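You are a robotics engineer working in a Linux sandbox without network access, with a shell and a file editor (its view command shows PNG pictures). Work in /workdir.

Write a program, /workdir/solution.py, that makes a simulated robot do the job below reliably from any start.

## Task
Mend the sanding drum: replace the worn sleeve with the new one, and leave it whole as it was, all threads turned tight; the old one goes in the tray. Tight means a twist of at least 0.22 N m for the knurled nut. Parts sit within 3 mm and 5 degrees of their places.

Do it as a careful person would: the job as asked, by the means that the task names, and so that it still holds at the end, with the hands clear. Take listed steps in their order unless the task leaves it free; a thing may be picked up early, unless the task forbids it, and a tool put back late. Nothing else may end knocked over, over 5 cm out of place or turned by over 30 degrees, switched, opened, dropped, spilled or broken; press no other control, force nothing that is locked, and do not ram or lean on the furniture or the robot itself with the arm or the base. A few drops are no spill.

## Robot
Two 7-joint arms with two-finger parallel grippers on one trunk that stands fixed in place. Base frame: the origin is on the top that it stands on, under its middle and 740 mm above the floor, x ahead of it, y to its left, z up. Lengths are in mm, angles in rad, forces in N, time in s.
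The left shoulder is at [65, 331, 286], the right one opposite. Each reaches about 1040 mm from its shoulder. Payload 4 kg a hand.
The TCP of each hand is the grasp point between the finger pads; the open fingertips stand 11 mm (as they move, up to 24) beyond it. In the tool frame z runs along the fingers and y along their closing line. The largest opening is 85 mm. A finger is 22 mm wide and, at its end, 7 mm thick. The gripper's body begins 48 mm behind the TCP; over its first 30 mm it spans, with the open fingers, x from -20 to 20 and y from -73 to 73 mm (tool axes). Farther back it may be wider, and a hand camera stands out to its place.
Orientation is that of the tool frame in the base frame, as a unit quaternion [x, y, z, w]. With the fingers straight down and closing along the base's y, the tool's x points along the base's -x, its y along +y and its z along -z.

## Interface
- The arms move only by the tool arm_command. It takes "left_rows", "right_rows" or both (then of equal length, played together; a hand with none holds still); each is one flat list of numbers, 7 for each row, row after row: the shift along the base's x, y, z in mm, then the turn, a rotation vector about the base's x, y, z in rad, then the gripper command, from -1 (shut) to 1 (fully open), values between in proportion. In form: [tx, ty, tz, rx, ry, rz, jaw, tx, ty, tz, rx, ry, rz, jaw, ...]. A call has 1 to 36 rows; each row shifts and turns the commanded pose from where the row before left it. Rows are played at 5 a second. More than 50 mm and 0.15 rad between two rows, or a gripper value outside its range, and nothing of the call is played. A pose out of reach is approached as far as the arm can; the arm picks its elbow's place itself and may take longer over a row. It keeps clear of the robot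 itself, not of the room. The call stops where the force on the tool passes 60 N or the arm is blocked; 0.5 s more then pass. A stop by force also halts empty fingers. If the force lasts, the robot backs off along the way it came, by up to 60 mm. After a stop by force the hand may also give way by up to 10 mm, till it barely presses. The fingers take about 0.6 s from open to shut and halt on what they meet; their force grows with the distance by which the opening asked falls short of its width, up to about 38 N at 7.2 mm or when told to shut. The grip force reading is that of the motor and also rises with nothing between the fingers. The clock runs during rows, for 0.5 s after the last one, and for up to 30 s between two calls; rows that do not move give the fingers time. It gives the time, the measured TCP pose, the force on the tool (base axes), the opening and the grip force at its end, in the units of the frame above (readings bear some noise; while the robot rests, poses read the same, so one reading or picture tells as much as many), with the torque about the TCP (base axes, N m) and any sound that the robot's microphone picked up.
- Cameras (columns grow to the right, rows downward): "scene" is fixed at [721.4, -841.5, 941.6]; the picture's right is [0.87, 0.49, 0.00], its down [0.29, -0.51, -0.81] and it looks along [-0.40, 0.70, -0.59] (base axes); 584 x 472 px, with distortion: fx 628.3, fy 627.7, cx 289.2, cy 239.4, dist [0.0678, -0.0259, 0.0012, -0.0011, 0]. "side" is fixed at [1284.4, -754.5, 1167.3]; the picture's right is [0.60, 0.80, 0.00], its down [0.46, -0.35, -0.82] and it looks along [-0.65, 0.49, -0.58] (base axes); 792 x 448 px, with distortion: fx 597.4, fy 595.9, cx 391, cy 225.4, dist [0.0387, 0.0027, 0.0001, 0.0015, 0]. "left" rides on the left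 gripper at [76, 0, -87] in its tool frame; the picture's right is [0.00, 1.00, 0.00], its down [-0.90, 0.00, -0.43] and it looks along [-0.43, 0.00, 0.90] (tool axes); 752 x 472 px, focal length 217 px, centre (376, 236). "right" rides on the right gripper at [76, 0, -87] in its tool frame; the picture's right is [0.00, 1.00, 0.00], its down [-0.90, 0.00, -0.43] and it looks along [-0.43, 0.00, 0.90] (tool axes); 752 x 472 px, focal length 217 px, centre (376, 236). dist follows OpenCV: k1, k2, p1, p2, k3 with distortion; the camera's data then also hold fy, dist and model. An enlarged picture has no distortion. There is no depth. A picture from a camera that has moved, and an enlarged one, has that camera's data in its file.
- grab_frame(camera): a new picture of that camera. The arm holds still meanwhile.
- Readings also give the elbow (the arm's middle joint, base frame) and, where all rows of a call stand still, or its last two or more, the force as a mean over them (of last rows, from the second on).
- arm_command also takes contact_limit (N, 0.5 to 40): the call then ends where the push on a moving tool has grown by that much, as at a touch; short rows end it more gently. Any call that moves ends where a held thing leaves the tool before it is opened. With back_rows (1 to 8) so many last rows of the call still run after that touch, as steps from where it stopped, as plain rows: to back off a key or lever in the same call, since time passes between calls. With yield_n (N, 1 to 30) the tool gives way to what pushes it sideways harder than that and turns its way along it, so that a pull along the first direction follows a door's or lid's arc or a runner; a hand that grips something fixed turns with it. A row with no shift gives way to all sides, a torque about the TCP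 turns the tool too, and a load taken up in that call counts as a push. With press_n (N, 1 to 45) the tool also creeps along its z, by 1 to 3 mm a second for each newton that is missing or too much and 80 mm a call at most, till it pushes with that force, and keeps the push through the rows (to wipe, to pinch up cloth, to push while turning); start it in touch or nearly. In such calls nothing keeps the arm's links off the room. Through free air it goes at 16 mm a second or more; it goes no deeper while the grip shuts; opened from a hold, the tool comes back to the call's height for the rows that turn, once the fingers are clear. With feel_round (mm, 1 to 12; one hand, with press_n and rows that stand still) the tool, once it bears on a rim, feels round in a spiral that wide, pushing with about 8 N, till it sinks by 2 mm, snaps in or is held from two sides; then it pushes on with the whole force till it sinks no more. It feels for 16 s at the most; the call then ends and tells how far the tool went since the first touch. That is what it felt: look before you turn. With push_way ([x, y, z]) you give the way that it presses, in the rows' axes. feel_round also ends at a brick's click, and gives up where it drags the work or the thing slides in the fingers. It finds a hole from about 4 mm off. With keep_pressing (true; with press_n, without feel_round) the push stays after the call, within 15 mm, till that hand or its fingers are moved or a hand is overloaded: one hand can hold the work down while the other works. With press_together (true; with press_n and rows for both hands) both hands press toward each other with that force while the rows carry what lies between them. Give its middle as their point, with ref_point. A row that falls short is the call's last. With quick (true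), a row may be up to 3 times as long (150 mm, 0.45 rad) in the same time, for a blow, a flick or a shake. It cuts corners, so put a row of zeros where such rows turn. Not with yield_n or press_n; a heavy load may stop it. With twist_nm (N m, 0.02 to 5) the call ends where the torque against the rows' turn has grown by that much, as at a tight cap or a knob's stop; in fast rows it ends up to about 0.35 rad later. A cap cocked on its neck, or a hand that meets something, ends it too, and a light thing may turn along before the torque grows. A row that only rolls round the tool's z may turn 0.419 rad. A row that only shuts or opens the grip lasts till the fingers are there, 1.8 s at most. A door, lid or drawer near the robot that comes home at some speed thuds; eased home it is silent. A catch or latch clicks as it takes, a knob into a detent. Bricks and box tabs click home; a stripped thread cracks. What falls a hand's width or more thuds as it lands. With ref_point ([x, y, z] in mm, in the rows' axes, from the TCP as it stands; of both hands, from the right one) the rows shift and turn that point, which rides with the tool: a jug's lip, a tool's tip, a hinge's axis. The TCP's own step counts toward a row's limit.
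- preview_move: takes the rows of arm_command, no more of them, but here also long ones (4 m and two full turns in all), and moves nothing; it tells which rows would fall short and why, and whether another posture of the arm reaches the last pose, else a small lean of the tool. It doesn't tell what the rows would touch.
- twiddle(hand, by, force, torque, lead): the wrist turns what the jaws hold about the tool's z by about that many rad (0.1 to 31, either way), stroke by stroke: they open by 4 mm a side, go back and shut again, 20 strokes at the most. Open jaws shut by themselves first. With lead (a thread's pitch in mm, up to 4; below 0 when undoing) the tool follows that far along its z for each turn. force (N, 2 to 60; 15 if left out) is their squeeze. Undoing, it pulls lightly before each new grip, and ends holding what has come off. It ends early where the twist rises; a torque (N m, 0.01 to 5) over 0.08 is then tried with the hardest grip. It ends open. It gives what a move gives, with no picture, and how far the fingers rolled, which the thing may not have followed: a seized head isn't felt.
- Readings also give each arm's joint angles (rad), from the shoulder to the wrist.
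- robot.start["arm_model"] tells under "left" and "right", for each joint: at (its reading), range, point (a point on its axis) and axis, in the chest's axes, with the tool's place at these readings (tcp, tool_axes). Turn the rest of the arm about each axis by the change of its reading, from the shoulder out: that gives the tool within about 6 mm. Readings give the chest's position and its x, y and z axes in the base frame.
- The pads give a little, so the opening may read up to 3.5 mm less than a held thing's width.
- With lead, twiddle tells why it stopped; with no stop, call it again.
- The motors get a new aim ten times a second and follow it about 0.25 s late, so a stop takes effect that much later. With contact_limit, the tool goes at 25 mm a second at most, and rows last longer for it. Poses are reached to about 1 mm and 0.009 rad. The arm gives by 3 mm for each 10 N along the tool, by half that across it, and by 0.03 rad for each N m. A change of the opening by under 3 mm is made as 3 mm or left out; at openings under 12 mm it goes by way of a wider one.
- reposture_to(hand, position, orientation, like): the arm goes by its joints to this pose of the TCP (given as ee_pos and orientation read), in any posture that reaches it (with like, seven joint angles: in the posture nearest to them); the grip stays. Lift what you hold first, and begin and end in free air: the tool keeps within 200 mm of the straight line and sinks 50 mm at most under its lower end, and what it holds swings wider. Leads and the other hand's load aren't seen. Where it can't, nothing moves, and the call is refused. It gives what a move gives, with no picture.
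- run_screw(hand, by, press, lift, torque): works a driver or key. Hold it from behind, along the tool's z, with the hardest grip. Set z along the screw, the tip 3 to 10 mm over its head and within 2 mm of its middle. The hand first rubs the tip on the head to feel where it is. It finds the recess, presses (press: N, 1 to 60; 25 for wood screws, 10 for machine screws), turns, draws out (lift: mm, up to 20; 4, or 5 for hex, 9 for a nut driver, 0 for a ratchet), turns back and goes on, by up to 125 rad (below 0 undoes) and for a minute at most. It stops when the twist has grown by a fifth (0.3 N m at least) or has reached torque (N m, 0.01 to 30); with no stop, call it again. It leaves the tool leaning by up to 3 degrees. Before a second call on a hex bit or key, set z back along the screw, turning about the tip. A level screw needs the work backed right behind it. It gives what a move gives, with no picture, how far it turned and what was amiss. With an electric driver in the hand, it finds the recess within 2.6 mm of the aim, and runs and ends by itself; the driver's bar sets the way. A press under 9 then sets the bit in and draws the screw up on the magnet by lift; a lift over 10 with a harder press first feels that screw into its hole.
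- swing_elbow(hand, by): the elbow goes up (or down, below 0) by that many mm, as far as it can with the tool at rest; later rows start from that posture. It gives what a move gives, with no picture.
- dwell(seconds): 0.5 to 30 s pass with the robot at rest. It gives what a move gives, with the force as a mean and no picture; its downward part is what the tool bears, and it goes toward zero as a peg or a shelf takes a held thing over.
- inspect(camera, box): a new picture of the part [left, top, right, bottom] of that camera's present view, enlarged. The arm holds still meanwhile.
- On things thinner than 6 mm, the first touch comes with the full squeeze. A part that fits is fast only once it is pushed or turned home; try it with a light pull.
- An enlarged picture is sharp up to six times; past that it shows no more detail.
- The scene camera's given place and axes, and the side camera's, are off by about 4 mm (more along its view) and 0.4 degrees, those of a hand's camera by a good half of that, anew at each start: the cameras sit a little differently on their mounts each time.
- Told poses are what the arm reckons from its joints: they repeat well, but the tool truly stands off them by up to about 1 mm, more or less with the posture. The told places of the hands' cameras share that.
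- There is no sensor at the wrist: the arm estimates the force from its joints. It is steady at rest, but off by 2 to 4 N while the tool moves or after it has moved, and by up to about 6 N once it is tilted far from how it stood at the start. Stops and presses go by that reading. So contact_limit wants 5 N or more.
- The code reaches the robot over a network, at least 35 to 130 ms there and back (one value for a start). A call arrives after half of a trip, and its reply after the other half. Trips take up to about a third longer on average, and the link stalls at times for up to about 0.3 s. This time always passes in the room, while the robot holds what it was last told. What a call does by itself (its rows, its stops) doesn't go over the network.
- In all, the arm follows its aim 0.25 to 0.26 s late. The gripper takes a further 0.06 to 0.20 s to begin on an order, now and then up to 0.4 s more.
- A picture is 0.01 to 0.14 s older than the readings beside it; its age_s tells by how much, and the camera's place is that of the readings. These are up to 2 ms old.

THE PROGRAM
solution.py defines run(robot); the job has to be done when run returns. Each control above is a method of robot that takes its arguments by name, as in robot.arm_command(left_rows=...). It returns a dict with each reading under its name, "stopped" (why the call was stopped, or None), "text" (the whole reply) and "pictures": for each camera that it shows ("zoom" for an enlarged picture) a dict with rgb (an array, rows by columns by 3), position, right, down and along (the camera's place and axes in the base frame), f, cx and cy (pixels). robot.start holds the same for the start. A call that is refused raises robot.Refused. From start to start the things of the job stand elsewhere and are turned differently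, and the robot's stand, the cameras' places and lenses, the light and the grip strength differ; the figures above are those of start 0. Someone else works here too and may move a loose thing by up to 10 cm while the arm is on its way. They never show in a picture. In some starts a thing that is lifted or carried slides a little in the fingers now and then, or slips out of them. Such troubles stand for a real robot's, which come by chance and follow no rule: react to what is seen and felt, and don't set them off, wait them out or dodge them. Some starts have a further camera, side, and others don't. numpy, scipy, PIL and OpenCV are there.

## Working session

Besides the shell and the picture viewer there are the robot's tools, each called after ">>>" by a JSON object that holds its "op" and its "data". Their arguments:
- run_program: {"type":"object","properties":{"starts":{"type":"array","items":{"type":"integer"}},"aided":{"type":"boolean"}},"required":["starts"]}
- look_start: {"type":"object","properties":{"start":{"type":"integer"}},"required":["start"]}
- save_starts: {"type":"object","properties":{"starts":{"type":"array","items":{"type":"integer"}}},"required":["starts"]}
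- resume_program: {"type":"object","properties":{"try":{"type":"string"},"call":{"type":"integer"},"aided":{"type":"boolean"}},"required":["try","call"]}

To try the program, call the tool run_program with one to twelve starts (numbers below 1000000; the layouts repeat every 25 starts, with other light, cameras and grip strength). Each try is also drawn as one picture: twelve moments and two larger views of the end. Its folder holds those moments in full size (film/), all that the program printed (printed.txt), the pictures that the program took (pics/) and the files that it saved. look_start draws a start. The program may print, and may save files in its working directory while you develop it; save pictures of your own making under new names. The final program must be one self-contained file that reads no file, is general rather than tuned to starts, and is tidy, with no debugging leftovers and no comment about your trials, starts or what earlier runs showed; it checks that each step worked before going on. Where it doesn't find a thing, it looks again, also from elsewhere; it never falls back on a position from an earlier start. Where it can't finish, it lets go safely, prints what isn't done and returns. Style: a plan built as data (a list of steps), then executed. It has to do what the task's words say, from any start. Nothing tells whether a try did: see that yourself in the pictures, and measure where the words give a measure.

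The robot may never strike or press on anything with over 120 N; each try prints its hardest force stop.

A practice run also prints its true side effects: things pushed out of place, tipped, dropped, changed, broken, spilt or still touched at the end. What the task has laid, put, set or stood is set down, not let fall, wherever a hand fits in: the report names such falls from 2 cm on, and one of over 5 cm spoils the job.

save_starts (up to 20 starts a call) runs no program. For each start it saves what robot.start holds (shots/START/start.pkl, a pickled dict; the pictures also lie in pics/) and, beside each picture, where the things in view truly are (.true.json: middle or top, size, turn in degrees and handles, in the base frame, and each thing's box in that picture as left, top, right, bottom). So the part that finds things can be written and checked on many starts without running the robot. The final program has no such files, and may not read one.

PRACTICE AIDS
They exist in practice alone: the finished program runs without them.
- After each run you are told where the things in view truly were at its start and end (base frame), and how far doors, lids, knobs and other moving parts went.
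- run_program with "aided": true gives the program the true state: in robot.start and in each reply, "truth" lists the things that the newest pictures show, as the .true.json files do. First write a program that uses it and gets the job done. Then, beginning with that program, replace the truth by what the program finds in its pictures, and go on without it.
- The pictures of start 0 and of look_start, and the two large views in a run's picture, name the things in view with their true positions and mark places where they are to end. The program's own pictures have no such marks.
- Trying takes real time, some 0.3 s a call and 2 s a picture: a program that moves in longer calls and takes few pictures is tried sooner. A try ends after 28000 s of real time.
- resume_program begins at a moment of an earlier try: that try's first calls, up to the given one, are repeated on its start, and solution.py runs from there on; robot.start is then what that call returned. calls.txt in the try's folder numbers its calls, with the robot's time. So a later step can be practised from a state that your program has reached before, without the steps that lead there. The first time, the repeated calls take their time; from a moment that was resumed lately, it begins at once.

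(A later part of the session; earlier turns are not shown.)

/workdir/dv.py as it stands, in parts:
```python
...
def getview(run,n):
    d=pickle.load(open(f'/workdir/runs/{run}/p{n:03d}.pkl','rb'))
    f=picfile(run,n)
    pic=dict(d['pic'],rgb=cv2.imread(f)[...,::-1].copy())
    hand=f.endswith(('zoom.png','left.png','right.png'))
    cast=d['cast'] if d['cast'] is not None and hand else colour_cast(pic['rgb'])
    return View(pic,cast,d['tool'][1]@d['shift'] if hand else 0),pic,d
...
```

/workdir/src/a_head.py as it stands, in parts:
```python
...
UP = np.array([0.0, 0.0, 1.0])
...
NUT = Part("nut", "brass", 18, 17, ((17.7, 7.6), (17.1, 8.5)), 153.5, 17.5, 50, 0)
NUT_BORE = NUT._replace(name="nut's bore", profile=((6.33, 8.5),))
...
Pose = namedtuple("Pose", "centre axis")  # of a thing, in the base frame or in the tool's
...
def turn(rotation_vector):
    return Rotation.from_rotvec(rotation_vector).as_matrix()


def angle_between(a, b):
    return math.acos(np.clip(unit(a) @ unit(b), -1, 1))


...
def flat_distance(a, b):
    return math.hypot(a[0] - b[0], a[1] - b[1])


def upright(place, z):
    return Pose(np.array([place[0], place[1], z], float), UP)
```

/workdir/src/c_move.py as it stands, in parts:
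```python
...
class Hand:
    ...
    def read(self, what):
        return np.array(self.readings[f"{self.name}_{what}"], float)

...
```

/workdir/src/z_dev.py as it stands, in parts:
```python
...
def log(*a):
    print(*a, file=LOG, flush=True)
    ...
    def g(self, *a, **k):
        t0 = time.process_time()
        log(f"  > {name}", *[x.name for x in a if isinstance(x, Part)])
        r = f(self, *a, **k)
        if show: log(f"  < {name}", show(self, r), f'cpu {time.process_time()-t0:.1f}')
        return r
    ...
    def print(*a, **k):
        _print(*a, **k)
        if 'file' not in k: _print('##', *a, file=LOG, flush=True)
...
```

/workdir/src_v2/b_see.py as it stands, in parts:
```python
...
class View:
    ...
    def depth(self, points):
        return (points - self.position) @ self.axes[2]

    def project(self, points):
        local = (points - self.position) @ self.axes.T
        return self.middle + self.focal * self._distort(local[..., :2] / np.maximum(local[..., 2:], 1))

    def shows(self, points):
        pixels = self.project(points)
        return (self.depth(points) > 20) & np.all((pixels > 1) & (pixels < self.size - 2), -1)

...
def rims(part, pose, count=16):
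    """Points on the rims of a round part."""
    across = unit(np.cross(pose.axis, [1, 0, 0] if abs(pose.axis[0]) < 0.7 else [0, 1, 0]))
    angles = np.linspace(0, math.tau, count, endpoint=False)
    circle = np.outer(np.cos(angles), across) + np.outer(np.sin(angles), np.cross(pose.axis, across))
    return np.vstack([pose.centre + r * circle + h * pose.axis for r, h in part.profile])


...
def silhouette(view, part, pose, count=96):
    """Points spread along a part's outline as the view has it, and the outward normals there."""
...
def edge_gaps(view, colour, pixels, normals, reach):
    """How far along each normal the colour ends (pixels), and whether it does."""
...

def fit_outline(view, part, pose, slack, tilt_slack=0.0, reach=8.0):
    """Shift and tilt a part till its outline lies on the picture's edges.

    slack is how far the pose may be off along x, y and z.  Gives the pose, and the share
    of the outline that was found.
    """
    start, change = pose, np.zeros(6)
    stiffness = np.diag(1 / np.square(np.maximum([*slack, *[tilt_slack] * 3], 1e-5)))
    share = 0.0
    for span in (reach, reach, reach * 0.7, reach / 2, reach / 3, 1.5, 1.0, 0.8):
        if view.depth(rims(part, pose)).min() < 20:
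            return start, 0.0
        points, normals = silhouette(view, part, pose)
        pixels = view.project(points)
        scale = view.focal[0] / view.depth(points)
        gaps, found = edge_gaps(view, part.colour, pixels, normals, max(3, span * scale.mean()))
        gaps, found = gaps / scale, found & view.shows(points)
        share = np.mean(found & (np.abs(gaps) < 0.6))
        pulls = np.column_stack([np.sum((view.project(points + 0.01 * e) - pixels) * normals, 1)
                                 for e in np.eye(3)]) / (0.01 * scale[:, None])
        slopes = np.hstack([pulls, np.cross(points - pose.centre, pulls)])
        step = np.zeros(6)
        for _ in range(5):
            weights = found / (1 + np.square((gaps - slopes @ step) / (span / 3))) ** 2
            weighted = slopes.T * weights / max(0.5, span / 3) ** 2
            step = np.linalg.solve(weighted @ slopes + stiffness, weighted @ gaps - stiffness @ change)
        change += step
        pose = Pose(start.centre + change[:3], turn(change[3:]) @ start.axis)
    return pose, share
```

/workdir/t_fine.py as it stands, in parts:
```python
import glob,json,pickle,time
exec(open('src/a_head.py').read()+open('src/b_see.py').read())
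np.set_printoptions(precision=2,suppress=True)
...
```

View /workdir/m.png

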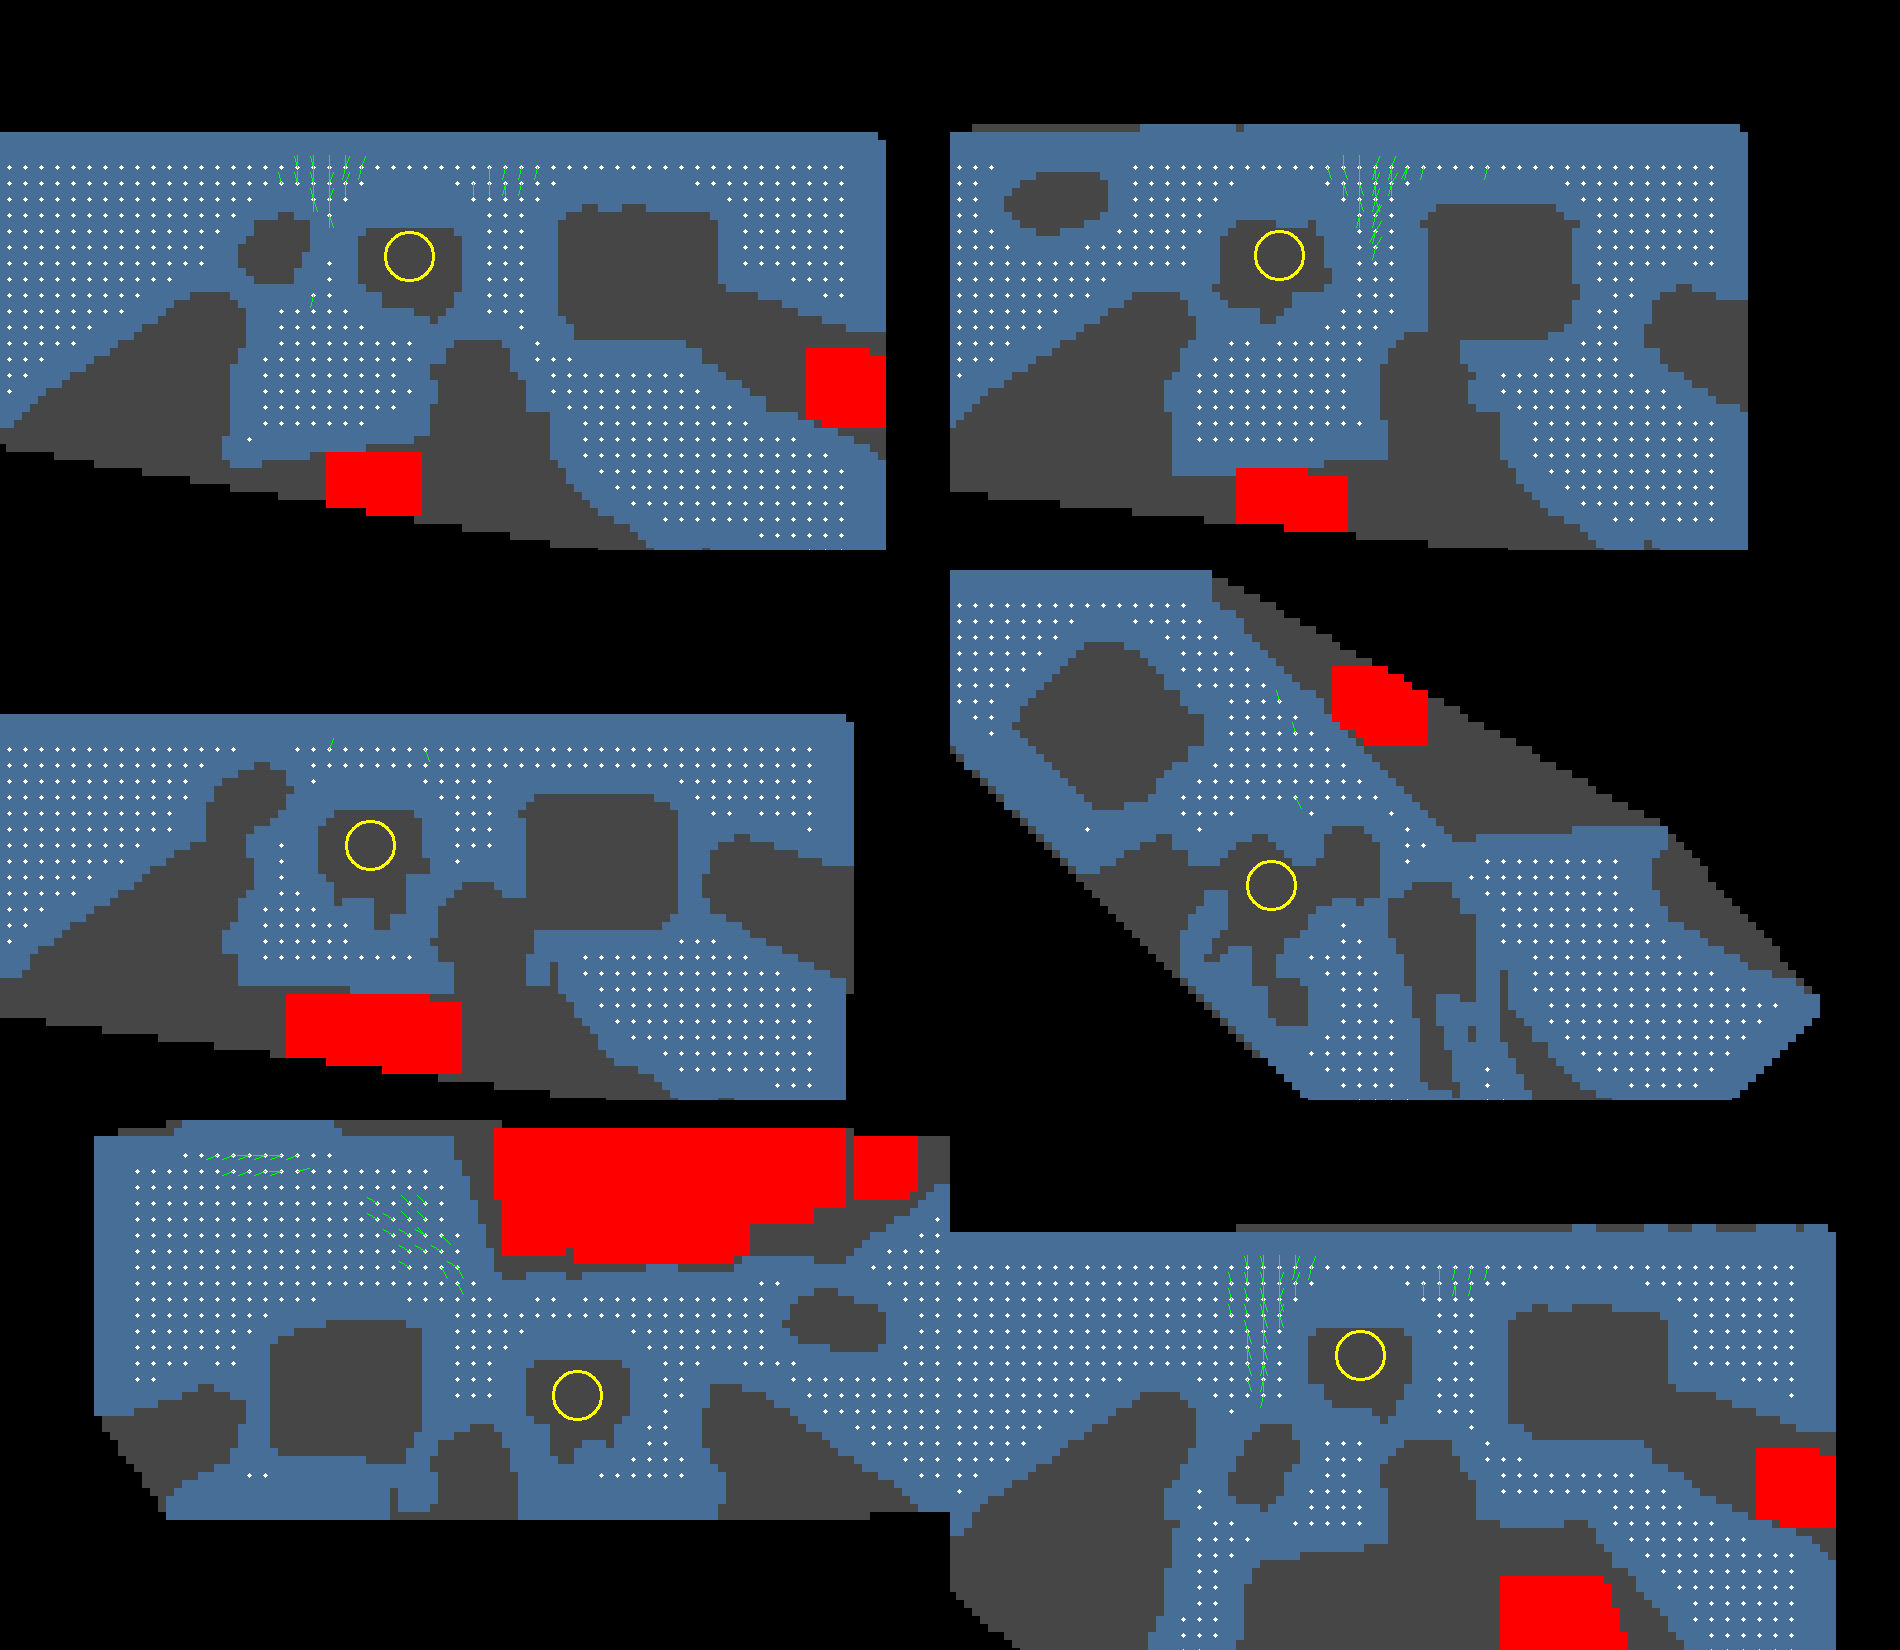

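```bash
cd /workdir && rm -rf src_v3 && cp -r src src_v3 && python - <<'E'
import re
s=open('src/b_see.py').read()
old=s[s.index('def fit_outline'):]
new='''def fit_outline(view, part, pose, slack, tilt_slack=0.0, reach=8.0):
    """Shift and tilt a part till its outline lies on the picture's edges.

    slack is how far the pose may be off along x, y and z.  Gives the pose, and the share
    of the outline that was found.
    """
    start, change, share = pose, np.zeros(7), 0.0
    swell = 0.25 * (part is NUT)  # its chamfer may look bright or dark, as the light falls
    stiffness = np.diag(1 / np.square(np.maximum([*slack, *[tilt_slack] * 3, swell], 1e-5)))
    for span in (reach, reach, reach * 0.7, reach / 2, reach / 3, 1.5, 1.0, 0.8):
        if view.depth(rims(part, pose)).min() < 20:
            return start, 0.0
        points, normals = silhouette(view, part, pose)
        pixels = view.project(points)
        scale = view.focal[0] / view.depth(points)
        gaps, found = edge_gaps(view, part.colour, pixels + (change[6] * scale)[:, None] * normals,
                                normals, max(3, span * scale.mean()))
        gaps, found = gaps / scale, found & view.shows(points)
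        share = np.mean(found & (np.abs(gaps) < 0.6))
        pulls = np.column_stack([np.sum((view.project(points + 0.01 * e) - pixels) * normals, 1)
                                 for e in np.eye(3)]) / (0.01 * scale[:, None])
        slopes = np.column_stack([pulls, np.cross(points - pose.centre, pulls), np.ones(len(gaps))])
        step = np.zeros(7)
        for _ in range(5):
            weights = found / (1 + np.square((gaps - slopes @ step) / (span / 3))) ** 2
            weighted = slopes.T * weights / max(0.5, span / 3) ** 2
            step = np.linalg.solve(weighted @ slopes + stiffness, weighted @ gaps - stiffness @ change)
        change += step
        pose = Pose(start.centre + change[:3], turn(change[3:6]) @ start.axis)
    return pose, share
'''
open('src/b_see.py','w').write(s.replace(old,new))
E
cat > t2.py <<'E'
exec(open('/workdir/dv.py').read())
import re
ns={}
exec(''.join(open(f).read() for f in sorted(glob.glob('/workdir/src_v3/[a-b]_*.py'))),ns)
def cases(run,name):
    L=open(f'runs/{run}/log.txt').read().split('\n'); out=[]; ctx=''
    for i,l in enumerate(L):
        if l.startswith('  > '): ctx=l[4:]
        if l.startswith('  < '): ctx=''
        m=re.match(r'\s*(\d+) inspect',l)
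        if m and L[i+1].strip().startswith(f'fit {name}:'):
            v=[np.array([float(x) for x in g.split()]) for g in re.findall(r'\[([^\]]*)\]',L[i+1])]
            out.append((int(m.group(1)),v[0]-v[1],ctx))
    return out
def truth(d,key):
    for t in d['truth'] or []:
        if key in t['name'] and 'centre' in t: return np.array(t['centre'],float),t.get('tilt',0)
    return None,None
if __name__=='__main__':
  rows=[]
  for run in sorted(os.path.basename(x) for x in glob.glob('runs/022_*')):
    drum=[l for l in open(f'runs/{run}/printed.txt') if l.startswith('drum')][0]
    drum=np.array([float(x) for x in re.findall(r'\[([^\]]*)\]',drum)[0].split()])
    for n,start,ctx in cases(run,'nut'):
        if ctx.startswith(('lift','measure_hold')): continue
        view,pic,d=getview(run,n); t,tilt=truth(d,'nut')
        if t is None: continue
        on=flat_distance(start,drum)<25
        pose=upright(drum,start[2]) if on else upright(start,8.5)
        slack=(0.3,0.3,8) if on else (8,8,0.3)
        a,sa=fit_outline(view,NUT,pose,slack); o,so=ns['fit_outline'](view,ns['NUT'],pose,slack)
        f,sf=fit_outline(view,NUT,pose,(8,8,10),0.3)
        b,sb=fit_outline(view,NUT_BORE,a,(0.3,0.3,6),0,4)
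        print(run[4:],n,ctx[:5],'T',t,tilt,'new',a.centre-t,f'{sa:.2f}','old',f'{o.centre[2]-t[2]:.1f} {so:.2f}','free',f'{f.centre[2]-t[2]:.1f} {np.degrees(angle_between(f.axis,UP)):.0f} {sf:.2f}','bore',f'{b.centre[2]-a.centre[2]:.1f} {sb:.2f}')
E
python t2.py > t2.out; wc -l t2.out; grep -E "start(10|35|3) " t2.out | tr -s ' '
```

```text
288 t2.out
start10 20 T [ 100. -130. 153.] 0 new [-0.14 0.52 -0.35] 0.89 old -0.1 0.89 free -2.3 4 0.99 bore 0.4 1.00
start10 35 T [ 100. -130. 157.] 0 new [-0.12 0.79 -0.77] 0.89 old -0.5 0.91 free -2.0 3 0.96 bore 0.1 1.00
start10 48 T [ 100. -130. 160.] 0 new [-0.06 0.82 -0.04] 0.88 old 0.2 0.89 free -1.1 2 0.97 bore 0.2 1.00
start10 61 T [ 100. -130. 164.] 0 new [ 0.01 0.85 -1.15] 0.88 old -0.8 0.90 free -2.2 3 0.97 bore 0.2 1.00
start10 75 T [180. -20. 9.] 0 new [ 0.43 0.9 -0.49] 1.00 old -0.5 1.00 free -0.7 1 1.00 bore 0.4 1.00
start10 162 T [180. -20. 9.] 0 new [-0.36 0.77 -0.58] 1.00 old -0.5 0.75 free -4.5 0 1.00 bore -0.8 1.00
start10 178 T [ 100. -130. 164.] 0 new [-0.33 0.67 -0.19] 0.90 old -0.8 0.99 free -1.2 3 1.00 bore -0.8 1.00
start10 180 T [ 100. -130. 164.] 0 new [-0.33 0.48 -0.11] 0.98 old -0.9 0.69 free -3.6 0 0.98 bore -0.8 1.00
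start10 195 T [ 100. -130. 161.] 0 new [ 0.09 0.62 -0.3 ] 0.90 old -0.1 0.92 free -0.4 1 0.92 bore 0.3 1.00
start10 198 T [ 100. -130. 160.] 0 new [0.12 0.6 0.12] 0.91 old 0.3 0.92 free -0.3 1 0.93 bore 0.3 0.99
start10 201 T [ 100. -130. 160.] 0 new [ 0.12 0.62 -0.57] 0.90 old -0.3 0.92 free -0.6 1 0.93 bore 0.3 0.99
start10 204 T [ 100. -130. 159.] 0 new [ 0.11 0.62 -0.43] 0.91 old -0.2 0.91 free -0.3 1 0.92 bore 0.3 1.00
start10 207 T [ 100. -130. 158.] 0 new [0.08 0.63 0.53] 0.92 old 0.7 0.92 free 0.2 1 0.94 bore 0.2 0.99
start10 211 T [ 100. -130. 158.] 0 new [-0.33 0.61 0.54] 0.95 old -0.2 0.75 free -3.3 0 0.98 bore -0.9 0.99
start10 226 T [ 100. -130. 162.] 0 new [-0.06 0.83 -0.53] 0.89 old -0.2 0.91 free -1.6 2 0.96 bore 0.2 1.00
start10 248 T [ 100. -130. 164.] 0 new [-0.33 0.48 -0.21] 0.96 old -0.9 1.00 free -4.0 0 0.98 bore -0.8 1.00
start10 250 T [ 100. -130. 164.] 0 new [-0.34 0.57 0.03] 0.97 old -0.6 0.79 free -3.8 0 0.97 bore -0.9 1.00
start10 265 T [ 100. -130. 161.] 0 new [ 0.12 0.6 -0.53] 0.91 old -0.4 0.92 free -0.8 1 0.95 bore 0.3 1.00
start10 268 T [ 100. -130. 160.] 0 new [0.17 0.58 0.12] 0.91 old 0.3 0.93 free 0.4 1 0.91 bore 0.3 0.99
start10 271 T [ 100. -130. 160.] 0 new [ 0.17 0.57 -0.73] 0.92 old -0.6 0.92 free -0.8 1 0.93 bore 0.3 1.00
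start10 274 T [ 100. -130. 159.] 0 new [ 0.1 0.64 -0.18] 0.90 old 0.1 0.92 free 0.0 1 0.92 bore 0.3 1.00
start10 277 T [ 100. -130. 158.] 0 new [0.13 0.61 0.1 ] 0.91 old 0.3 0.94 free -0.4 2 0.94 bore 0.3 1.00
start10 280 T [ 100. -130. 158.] 0 new [ 0.13 0.6 -0.08] 0.90 old 0.1 0.92 free -0.3 1 0.95 bore 0.2 0.99
start10 284 T [ 100. -130. 158.] 0 new [-0.32 0.54 -0.1 ] 0.97 old -0.9 0.68 free -3.7 0 0.99 bore -0.9 1.00
start10 299 T [ 100. -130. 161.] 0 new [-0.18 0.73 -0.35] 0.88 old -0.0 0.93 free -1.2 2 0.97 bore 0.2 1.00
start10 321 T [ 100. -130. 164.] 0 new [-0.34 0.77 0.05] 0.96 old -0.7 0.80 free -3.9 0 0.97 bore -0.9 1.00
start10 323 T [ 100. -130. 164.] 0 new [-0.33 0.5 -0.19] 0.94 old -0.9 0.74 free -3.8 0 0.94 bore -0.8 1.00
start10 338 T [ 100. -130. 161.] 0 new [ 0.22 0.54 -0.7 ] 0.91 old -0.6 0.93 free -0.6 1 0.94 bore 0.3 1.00
start10 341 T [ 100. -130. 160.] 0 new [0.16 0.59 0.02] 0.91 old 0.2 0.91 free -0.1 1 0.96 bore 0.3 1.00
start10 344 T [ 100. -130. 160.] 0 new [ 0.17 0.58 -0.62] 0.90 old -0.4 0.92 free -0.8 1 0.93 bore 0.3 0.99
start10 347 T [ 100. -130. 159.] 0 new [ 0.22 0.56 -0.23] 0.91 old -0.0 0.92 free -0.3 1 0.95 bore 0.3 1.00
start10 350 T [ 100. -130. 158.] 0 new [0.03 0.67 0.27] 0.91 old 0.5 0.93 free 0.6 0 0.93 bore 0.3 1.00
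start10 353 T [ 100. -130. 158.] 0 new [ 0.19 0.58 -0.4 ] 0.90 old -0.1 0.93 free -0.1 1 0.94 bore 0.3 0.99
start10 356 T [ 100. -130. 157.] 0 new [0.05 0.65 0.22] 0.89 old 0.4 0.92 free 0.2 1 0.94 bore 0.2 1.00
start10 362 T [ 100. -130. 157.] 0 new [-0.35 0.51 0.81] 0.97 old 0.1 0.88 free -3.3 0 0.98 bore -1.0 1.00
start10 375 T [ 100. -130. 155.] 0 new [ 0.14 0.61 -0.86] 0.89 old -0.6 0.92 free -0.6 1 0.93 bore 0.3 1.00
start10 378 T [ 100. -130. 154.] 0 new [ 0.09 0.64 -0.41] 0.90 old -0.2 0.93 free -0.7 1 0.95 bore 0.2 1.00
start10 381 T [ 100. -130. 153.] 0 new [0.18 0.57 0.22] 0.92 old 0.4 0.94 free -0.2 1 0.96 bore 0.1 1.00
start10 384 T [ 100. -130. 153.] 0 new [0.09 0.63 0.38] 0.91 old 0.6 0.91 free 0.2 1 0.93 bore 0.1 1.00
start3 21 T [ 100. -130. 153.] 0 new [0.71 0.69 0.84] 0.99 old 0.1 0.98 free -2.4 4 0.96 bore -0.8 1.00
start3 36 T [ 100. -130. 157.] 0 new [ 0.73 0.82 -0.43] 0.89 old -0.2 0.91 free -1.7 3 0.97 bore 0.1 1.00
start3 49 T [ 100. -130. 160.] 0 new [ 0.66 0.76 -0.15] 0.91 old 0.1 0.93 free -1.0 3 0.98 bore 0.2 1.00
start3 62 T [ 100. -130. 164.] 0 new [ 0.74 0.83 -0.84] 0.90 old -0.6 0.93 free -2.0 3 0.97 bore 0.2 1.00
start3 75 T [180. -20. 9.] 0 new [ 0.91 1.36 -0.5 ] 1.00 old -0.5 1.00 free -0.5 0 1.00 bore 0.4 1.00
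start3 101 where T [180. -20. 9.] 0 new [ 1.44 1.91 -0.5 ] 0.89 old -0.5 0.90 free -2.6 4 0.96 bore 0.4 1.00
start3 184 T [180. -20. 9.] 0 new [ 0.1 0.63 -0.57] 1.00 old -0.5 0.95 free -4.2 0 1.00 bore -0.9 1.00
start3 198 T [ 100. -130. 164.] 0 new [0.7 0.62 0.3 ] 0.96 old -0.5 0.98 free -4.1 0 0.96 bore -1.0 0.93
start3 202 T [ 100. -130. 164.] 0 new [ 0.92 0.62 -0.59] 0.98 old -0.2 0.98 free -0.4 1 0.99 bore 0.4 0.97
start3 218 T [ 100. -130. 164.] 0 new [0.71 0.54 0.05] 0.95 old -0.6 0.94 free -3.8 0 0.97 bore -0.9 0.90
start3 220 T [ 100. -130. 164.] 0 new [0.7 0.79 0.34] 0.95 old -0.4 0.74 free -3.7 0 0.99 bore -0.9 0.98
start3 235 T [ 100. -130. 161.] 0 new [ 0.99 0.88 -0.54] 0.90 old -0.4 0.91 free -0.8 1 0.92 bore 0.2 1.00
start3 238 T [ 100. -130. 160.] 0 new [ 0.99 0.88 -0.06] 0.89 old 0.1 0.89 free -0.0 1 0.94 bore 0.2 1.00
start3 241 T [ 100. -130. 160.] 0 new [ 0.96 0.9 -0.6 ] 0.91 old -0.4 0.93 free -0.5 0 0.94 bore 0.3 0.99
start3 244 T [ 100. -130. 159.] 0 new [ 1.01 0.88 -0.21] 0.92 old -0.0 0.89 free -0.3 1 0.93 bore 0.3 1.00
start3 247 T [ 100. -130. 158.] 0 new [0.98 0.9 0.03] 0.91 old 0.2 0.92 free -0.4 1 0.95 bore 0.2 1.00
start3 250 T [ 100. -130. 158.] 0 new [ 0.93 0.93 -0.24] 0.90 old -0.0 0.91 free -0.2 1 0.92 bore 0.3 0.99
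start3 253 T [ 100. -130. 157.] 0 new [ 1.04 0.87 -0.09] 0.90 old 0.1 0.90 free 0.2 1 0.92 bore 0.3 0.98
start3 259 T [ 100. -130. 157.] 0 new [0.71 0.84 0.44] 0.99 old -0.3 0.99 free -3.5 0 0.98 bore -1.0 1.00
start3 270 T [ 100. -130. 155.] 0 new [ 1.02 0.86 -0.04] 0.89 old 0.1 0.92 free -0.2 1 0.94 bore 0.2 0.93
start3 273 T [ 100. -130. 155.] 0 new [ 1.07 0.83 -0.88] 0.90 old -0.7 0.92 free -1.6 2 0.95 bore 0.2 1.00
start3 276 T [ 100. -130. 154.] 0 new [ 0.96 0.9 -0.08] 0.90 old 0.1 0.90 free -0.7 1 0.94 bore 0.2 1.00
start3 279 T [ 100. -130. 153.] 0 new [1.06 0.85 0.19] 0.91 old 0.4 0.91 free 0.1 1 0.92 bore 0.2 1.00
start3 282 T [ 100. -130. 153.] 0 new [0.95 0.92 0.07] 0.89 old 0.3 0.90 free 0.1 1 0.92 bore 0.2 1.00
start35 21 T [ 100. -130. 153.] 0 new [ 0.05 0.34 -0.37] 1.00 old -0.1 0.99 free -0.9 2 1.00 bore 0.5 1.00
start35 36 T [ 100. -130. 157.] 0 new [-0.14 0.4 -0.18] 0.88 old -0.0 0.91 free -1.6 2 0.97 bore 0.2 1.00
start35 49 T [ 100. -130. 160.] 0 new [-0.12 0.4 -0.16] 0.88 old 0.1 0.90 free -1.3 2 0.96 bore 0.2 1.00
start35 62 T [ 100. -130. 164.] 0 new [-0.13 0.4 -0.75] 0.90 old -0.5 0.91 free -2.1 2 0.96 bore 0.2 1.00
start35 75 T [200. -40. 9.] 0 new [ 0.5 1.11 -0.5 ] 1.00 old -0.5 1.00 free -1.0 1 1.00 bore 0.4 1.00
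start35 162 T [200. -40. 9.] 0 new [ 0.2 0.74 -0.5 ] 0.99 old -0.5 0.99 free -1.9 2 1.00 bore 0.4 1.00
start35 175 where T [ 168. -134. 9.] 180 new [ 0.42 3.25 -0.52] 0.96 old -0.5 0.85 free -6.7 2 0.96 bore 5.1 1.00
start35 180 T [ 168. -134. 9.] 180 new [ 3.98 1. -0.59] 0.95 old -0.5 0.54 free -6.8 3 1.00 bore 4.7 1.00
start35 196 T [ 100. -130. 154.] 180 new [0.01 0.5 9.64] 0.18 old 9.7 0.18 free -14.8 15 0.68 bore -10.3 1.00
start35 200 T [ 100. -130. 154.] 180 new [ 0.12 0.23 -8.29] 1.00 old -6.8 1.00 free -5.2 4 1.00 bore 7.6 0.91
start35 206 where T [ 100. -130. 154.] 180 new [ 0.3 0.49 -6.3 ] 1.00 old -5.5 1.00 free -2.9 1 1.00 bore 5.6 0.74
start35 208 where T [ 100. -130. 154.] 180 new [ 0.05 0.36 -6.32] 0.98 old -6.0 0.99 free -17.6 16 0.67 bore 5.8 1.00
start35 211 T [ 100. -130. 154.] 180 new [ 0.04 0.42 -6.32] 0.98 old -6.0 0.99 free -17.5 16 0.67 bore 5.7 1.00
start35 216 T [ 100. -130. 153.] 180 new [-0.02 0.59 -5.57] 0.88 old -5.2 0.94 free -5.5 1 0.95 bore 5.6 1.00
start35 219 T [ 99. -130. 153.] 180 new [ 0.67 0.74 -4.66] 0.90 old -4.5 0.90 free -4.7 0 0.93 bore 5.1 0.96
start35 222 T [ 100. -130. 154.] 180 new [ 0.11 0.5 -6.35] 0.89 old -6.1 0.93 free -6.0 1 0.94 bore 5.5 1.00
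start35 225 T [ 100. -129. 154.] 180 new [-0.2 -0.3 -6.18] 0.90 old -5.8 0.93 free -5.8 1 0.92 bore 5.4 0.98
start35 228 T [ 99. -130. 153.] 180 new [ 0.7 0.74 -4.73] 0.90 old -4.6 0.91 free -4.2 0 0.91 bore 5.1 0.96
start35 231 T [ 100. -129. 154.] 180 new [-0.09 -0.36 -6.32] 0.90 old -5.9 0.94 free -5.4 0 0.92 bore 5.6 0.98
start35 237 T [ 100. -129. 154.] 180 new [ 0.02 -0.23 -5.86] 0.98 old -5.7 0.99 free -17.7 16 0.67 bore 5.5 1.00
start35 242 T [ 100. -130. 154.] 180 new [ 0.35 0.31 -5.61] 0.89 old -5.5 0.90 free -5.9 1 0.92 bore 5.1 0.94
start35 245 T [ 99. -130. 154.] 180 new [ 0.78 0.68 -5.71] 0.89 old -5.5 0.91 free -5.3 0 0.90 bore 5.1 0.97
start35 248 T [ 100. -130. 154.] 180 new [-0.25 0.71 -6.05] 0.90 old -5.8 0.90 free -5.6 1 0.92 bore 5.2 0.98
start35 251 T [ 100. -130. 153.] 180 new [-0.03 0.57 -5.04] 0.91 old -4.8 0.92 free -4.6 0 0.92 bore 5.2 1.00
start35 254 T [ 99. -130. 153.] 180 new [ 0.72 0.69 -4.23] 0.86 old -4.2 0.86 free -4.5 0 0.90 bore 5.1 0.96
start35 257 T [ 100. -129. 153.] 180 new [-0.17 -0.3 -5.62] 0.90 old -5.2 0.94 free -4.6 0 0.93 bore 5.6 0.97
start35 263 T [ 100. -129. 154.] 180 new [ 0.02 -0.15 -5.65] 0.98 old -5.5 0.98 free -8.0 3 0.95 bore 5.4 1.00
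start35 268 T [ 100. -131. 154.] 180 new [ 0.2 1.39 -5.22] 0.88 old -5.2 0.88 free -5.4 0 0.90 bore 5.2 1.00
start35 271 T [ 100. -129. 154.] 180 new [-0.14 -0.33 -6.58] 0.89 old -6.2 0.94 free -5.6 1 0.93 bore 5.5 0.99
start35 274 T [ 100. -130. 153.] 180 new [ 0.1 0.49 -5.28] 0.91 old -5.0 0.91 free -4.9 1 0.92 bore 5.5 1.00
start35 277 T [ 100. -130. 154.] 180 new [-0.01 0.55 -5.52] 0.89 old -5.3 0.89 free -5.8 1 0.93 bore 5.2 1.00
start35 280 T [ 100. -129. 153.] 180 new [-0.05 -0.38 -5.54] 0.91 old -5.1 0.95 free -4.6 1 0.93 bore 5.5 0.97
start35 283 T [ 100. -130. 153.] 180 new [-0.12 0.64 -5.09] 0.89 old -4.8 0.91 free -4.7 0 0.92 bore 5.4 0.97
start35 289 T [ 100. -130. 154.] 180 new [ 0.01 0.59 -5.36] 1.00 old -5.3 1.00 free -7.7 3 0.98 bore 5.3 1.00
start35 294 T [ 100. -129. 154.] 180 new [ 0.04 -0.44 -6.61] 0.92 old -6.2 0.94 free -5.7 1 0.93 bore 5.6 0.98
start35 297 T [ 100. -131. 153.] 180 new [ 0.32 1.31 -4.33] 0.89 old -4.3 0.89 free -4.6 1 0.90 bore 5.1 0.91
start35 300 T [ 100. -130. 154.] 180 new [-0.26 0.71 -5.81] 0.88 old -5.6 0.90 free -5.5 1 0.92 bore 5.1 0.95
start35 303 T [ 100. -130. 153.] 180 new [-0.22 0.7 -5.09] 0.90 old -4.9 0.90 free -4.6 0 0.90 bore 5.1 0.97
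start35 306 T [ 100. -129. 153.] 180 new [-0.25 -0.26 -5.53] 0.89 old -5.3 0.93 free -4.8 1 0.94 bore 5.5 0.97
start35 309 T [ 100. -130. 154.] 180 new [ 0.21 0.39 -5.31] 0.89 old -5.3 0.89 free -5.9 1 0.94 bore 5.2 1.00
start35 315 T [ 100. -130. 154.] 180 new [ 0.03 0.12 -5.39] 0.98 old -5.2 0.98 free -17.2 16 0.65 bore 5.4 0.93
start35 320 T [ 100. -130. 154.] 180 new [-0.25 0.72 -6.1 ] 0.90 old -5.8 0.93 free -5.8 1 0.96 bore 5.3 0.97
start35 323 T [ 100. -130. 154.] 180 new [-0.08 0.62 -5.96] 0.89 old -5.6 0.94 free -5.2 0 0.93 bore 5.3 0.97
start35 326 T [ 100. -129. 154.] 180 new [-0.16 -0.34 -6.21] 0.91 old -5.9 0.94 free -5.7 1 0.92 bore 5.5 0.97
start35 329 T [ 99. -130. 154.] 180 new [ 0.61 0.78 -5.37] 0.91 old -5.3 0.91 free -5.2 0 0.92 bore 5.1 0.99
start35 332 T [ 100. -129. 153.] 180 new [-0.06 -0.38 -5.63] 0.90 old -5.2 0.95 free -4.6 1 0.93 bore 5.4 0.97
start35 335 T [ 100. -130. 153.] 180 new [-0.13 0.64 -5. ] 0.90 old -4.7 0.90 free -4.6 0 0.92 bore 5.4 0.97
start35 341 T [ 100. -130. 154.] 180 new [ 0.02 0.59 -5.9 ] 0.97 old -5.7 0.98 free -17.6 16 0.65 bore 5.5 1.00
start35 346 T [ 100. -130. 154.] 180 new [-0.27 0.72 -5.56] 0.90 old -5.3 0.92 free -5.1 0 0.92 bore 5.2 0.96
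start35 349 T [ 100. -130. 153.] 180 new [-0.29 0.73 -5.22] 0.91 old -5.0 0.93 free -5.0 1 0.92 bore 5.4 0.97
start35 352 T [ 100. -129. 153.] 180 new [-0.02 -0.4 -5.52] 0.89 old -5.1 0.96 free -5.0 1 0.94 bore 5.4 0.98
start35 355 T [ 100. -130. 154.] 180 new [-0.1 0.64 -6.18] 0.91 old -5.8 0.92 free -5.5 1 0.92 bore 5.4 0.98
start35 358 T [ 100. -130. 153.] 180 new [-0.14 0.64 -5.07] 0.90 old -4.8 0.91 free -5.2 1 0.92 bore 5.4 0.97
start35 361 T [ 100. -130. 154.] 180 new [-0.34 0.78 -6.04] 0.90 old -5.8 0.92 free -5.3 0 0.92 bore 5.3 0.96
start35 366 T [ 99. -130. 154.] 180 new [ 1. 0.56 -5.25] 1.00 old -5.3 1.00 free -7.6 3 1.00 bore 5.3 1.00
start35 371 T [ 100. -130. 154.] 180 new [ 0.25 0.38 -5.27] 0.90 old -5.1 0.90 free -5.1 0 0.89 bore 5.3 1.00
start35 374 T [ 100. -130. 154.] 180 new [-0.25 0.7 -5.58] 0.89 old -5.4 0.90 free -5.2 0 0.90 bore 5.2 0.98
start35 377 T [ 100. -130. 153.] 180 new [-0.19 0.68 -5.21] 0.89 old -4.9 0.92 free -5.1 1 0.94 bore 5.5 0.97
start35 380 T [ 100. -130. 153.] 180 new [-0.1 0.65 -5.74] 0.90 old -5.3 0.95 free -5.0 1 0.93 bore 5.6 0.97
start35 383 T [ 100. -130. 154.] 180 new [-0.26 0.72 -5.99] 0.91 old -5.7 0.93 free -5.3 0 0.92 bore 5.3 0.97
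start35 386 T [ 100. -130. 154.] 180 new [-0.13 0.66 -6.1 ] 0.89 old -5.7 0.92 free -5.3 1 0.91 bore 5.3 0.97
start35 392 T [ 99. -130. 154.] 180 new [ 1. 0.34 -5.05] 0.97 old -5.1 0.97 free -7.3 2 0.98 bore 5.3 1.00
start35 397 T [ 100. -129. 154.] 180 new [-0.27 -0.25 -6.15] 0.89 old -5.9 0.92 free -5.8 1 0.93 bore 5.5 0.97
start35 400 T [ 101. -130. 153.] 180 new [-0.54 0.27 -5.36] 0.92 old -5.2 0.91 free -4.8 1 0.92 bore 5.5 0.92
start35 403 T [ 100. -130. 154.] 180 new [-0.12 0.62 -5.82] 0.90 old -5.6 0.92 free -5.5 0 0.92 bore 5.2 0.97
start35 406 T [ 100. -130. 153.] 180 new [ 0.03 0.5 -4.36] 0.90 old -4.3 0.90 free -4.8 1 0.92 bore 5.2 1.00
start35 409 T [ 100. -129. 154.] 180 new [-0.15 -0.33 -6.16] 0.90 old -5.8 0.93 free -5.5 1 0.92 bore 5.6 0.97
start35 412 T [ 101. -130. 154.] 180 new [-0.7 0.38 -6.11] 0.91 old -5.8 0.92 free -5.6 1 0.94 bore 5.2 0.95
```

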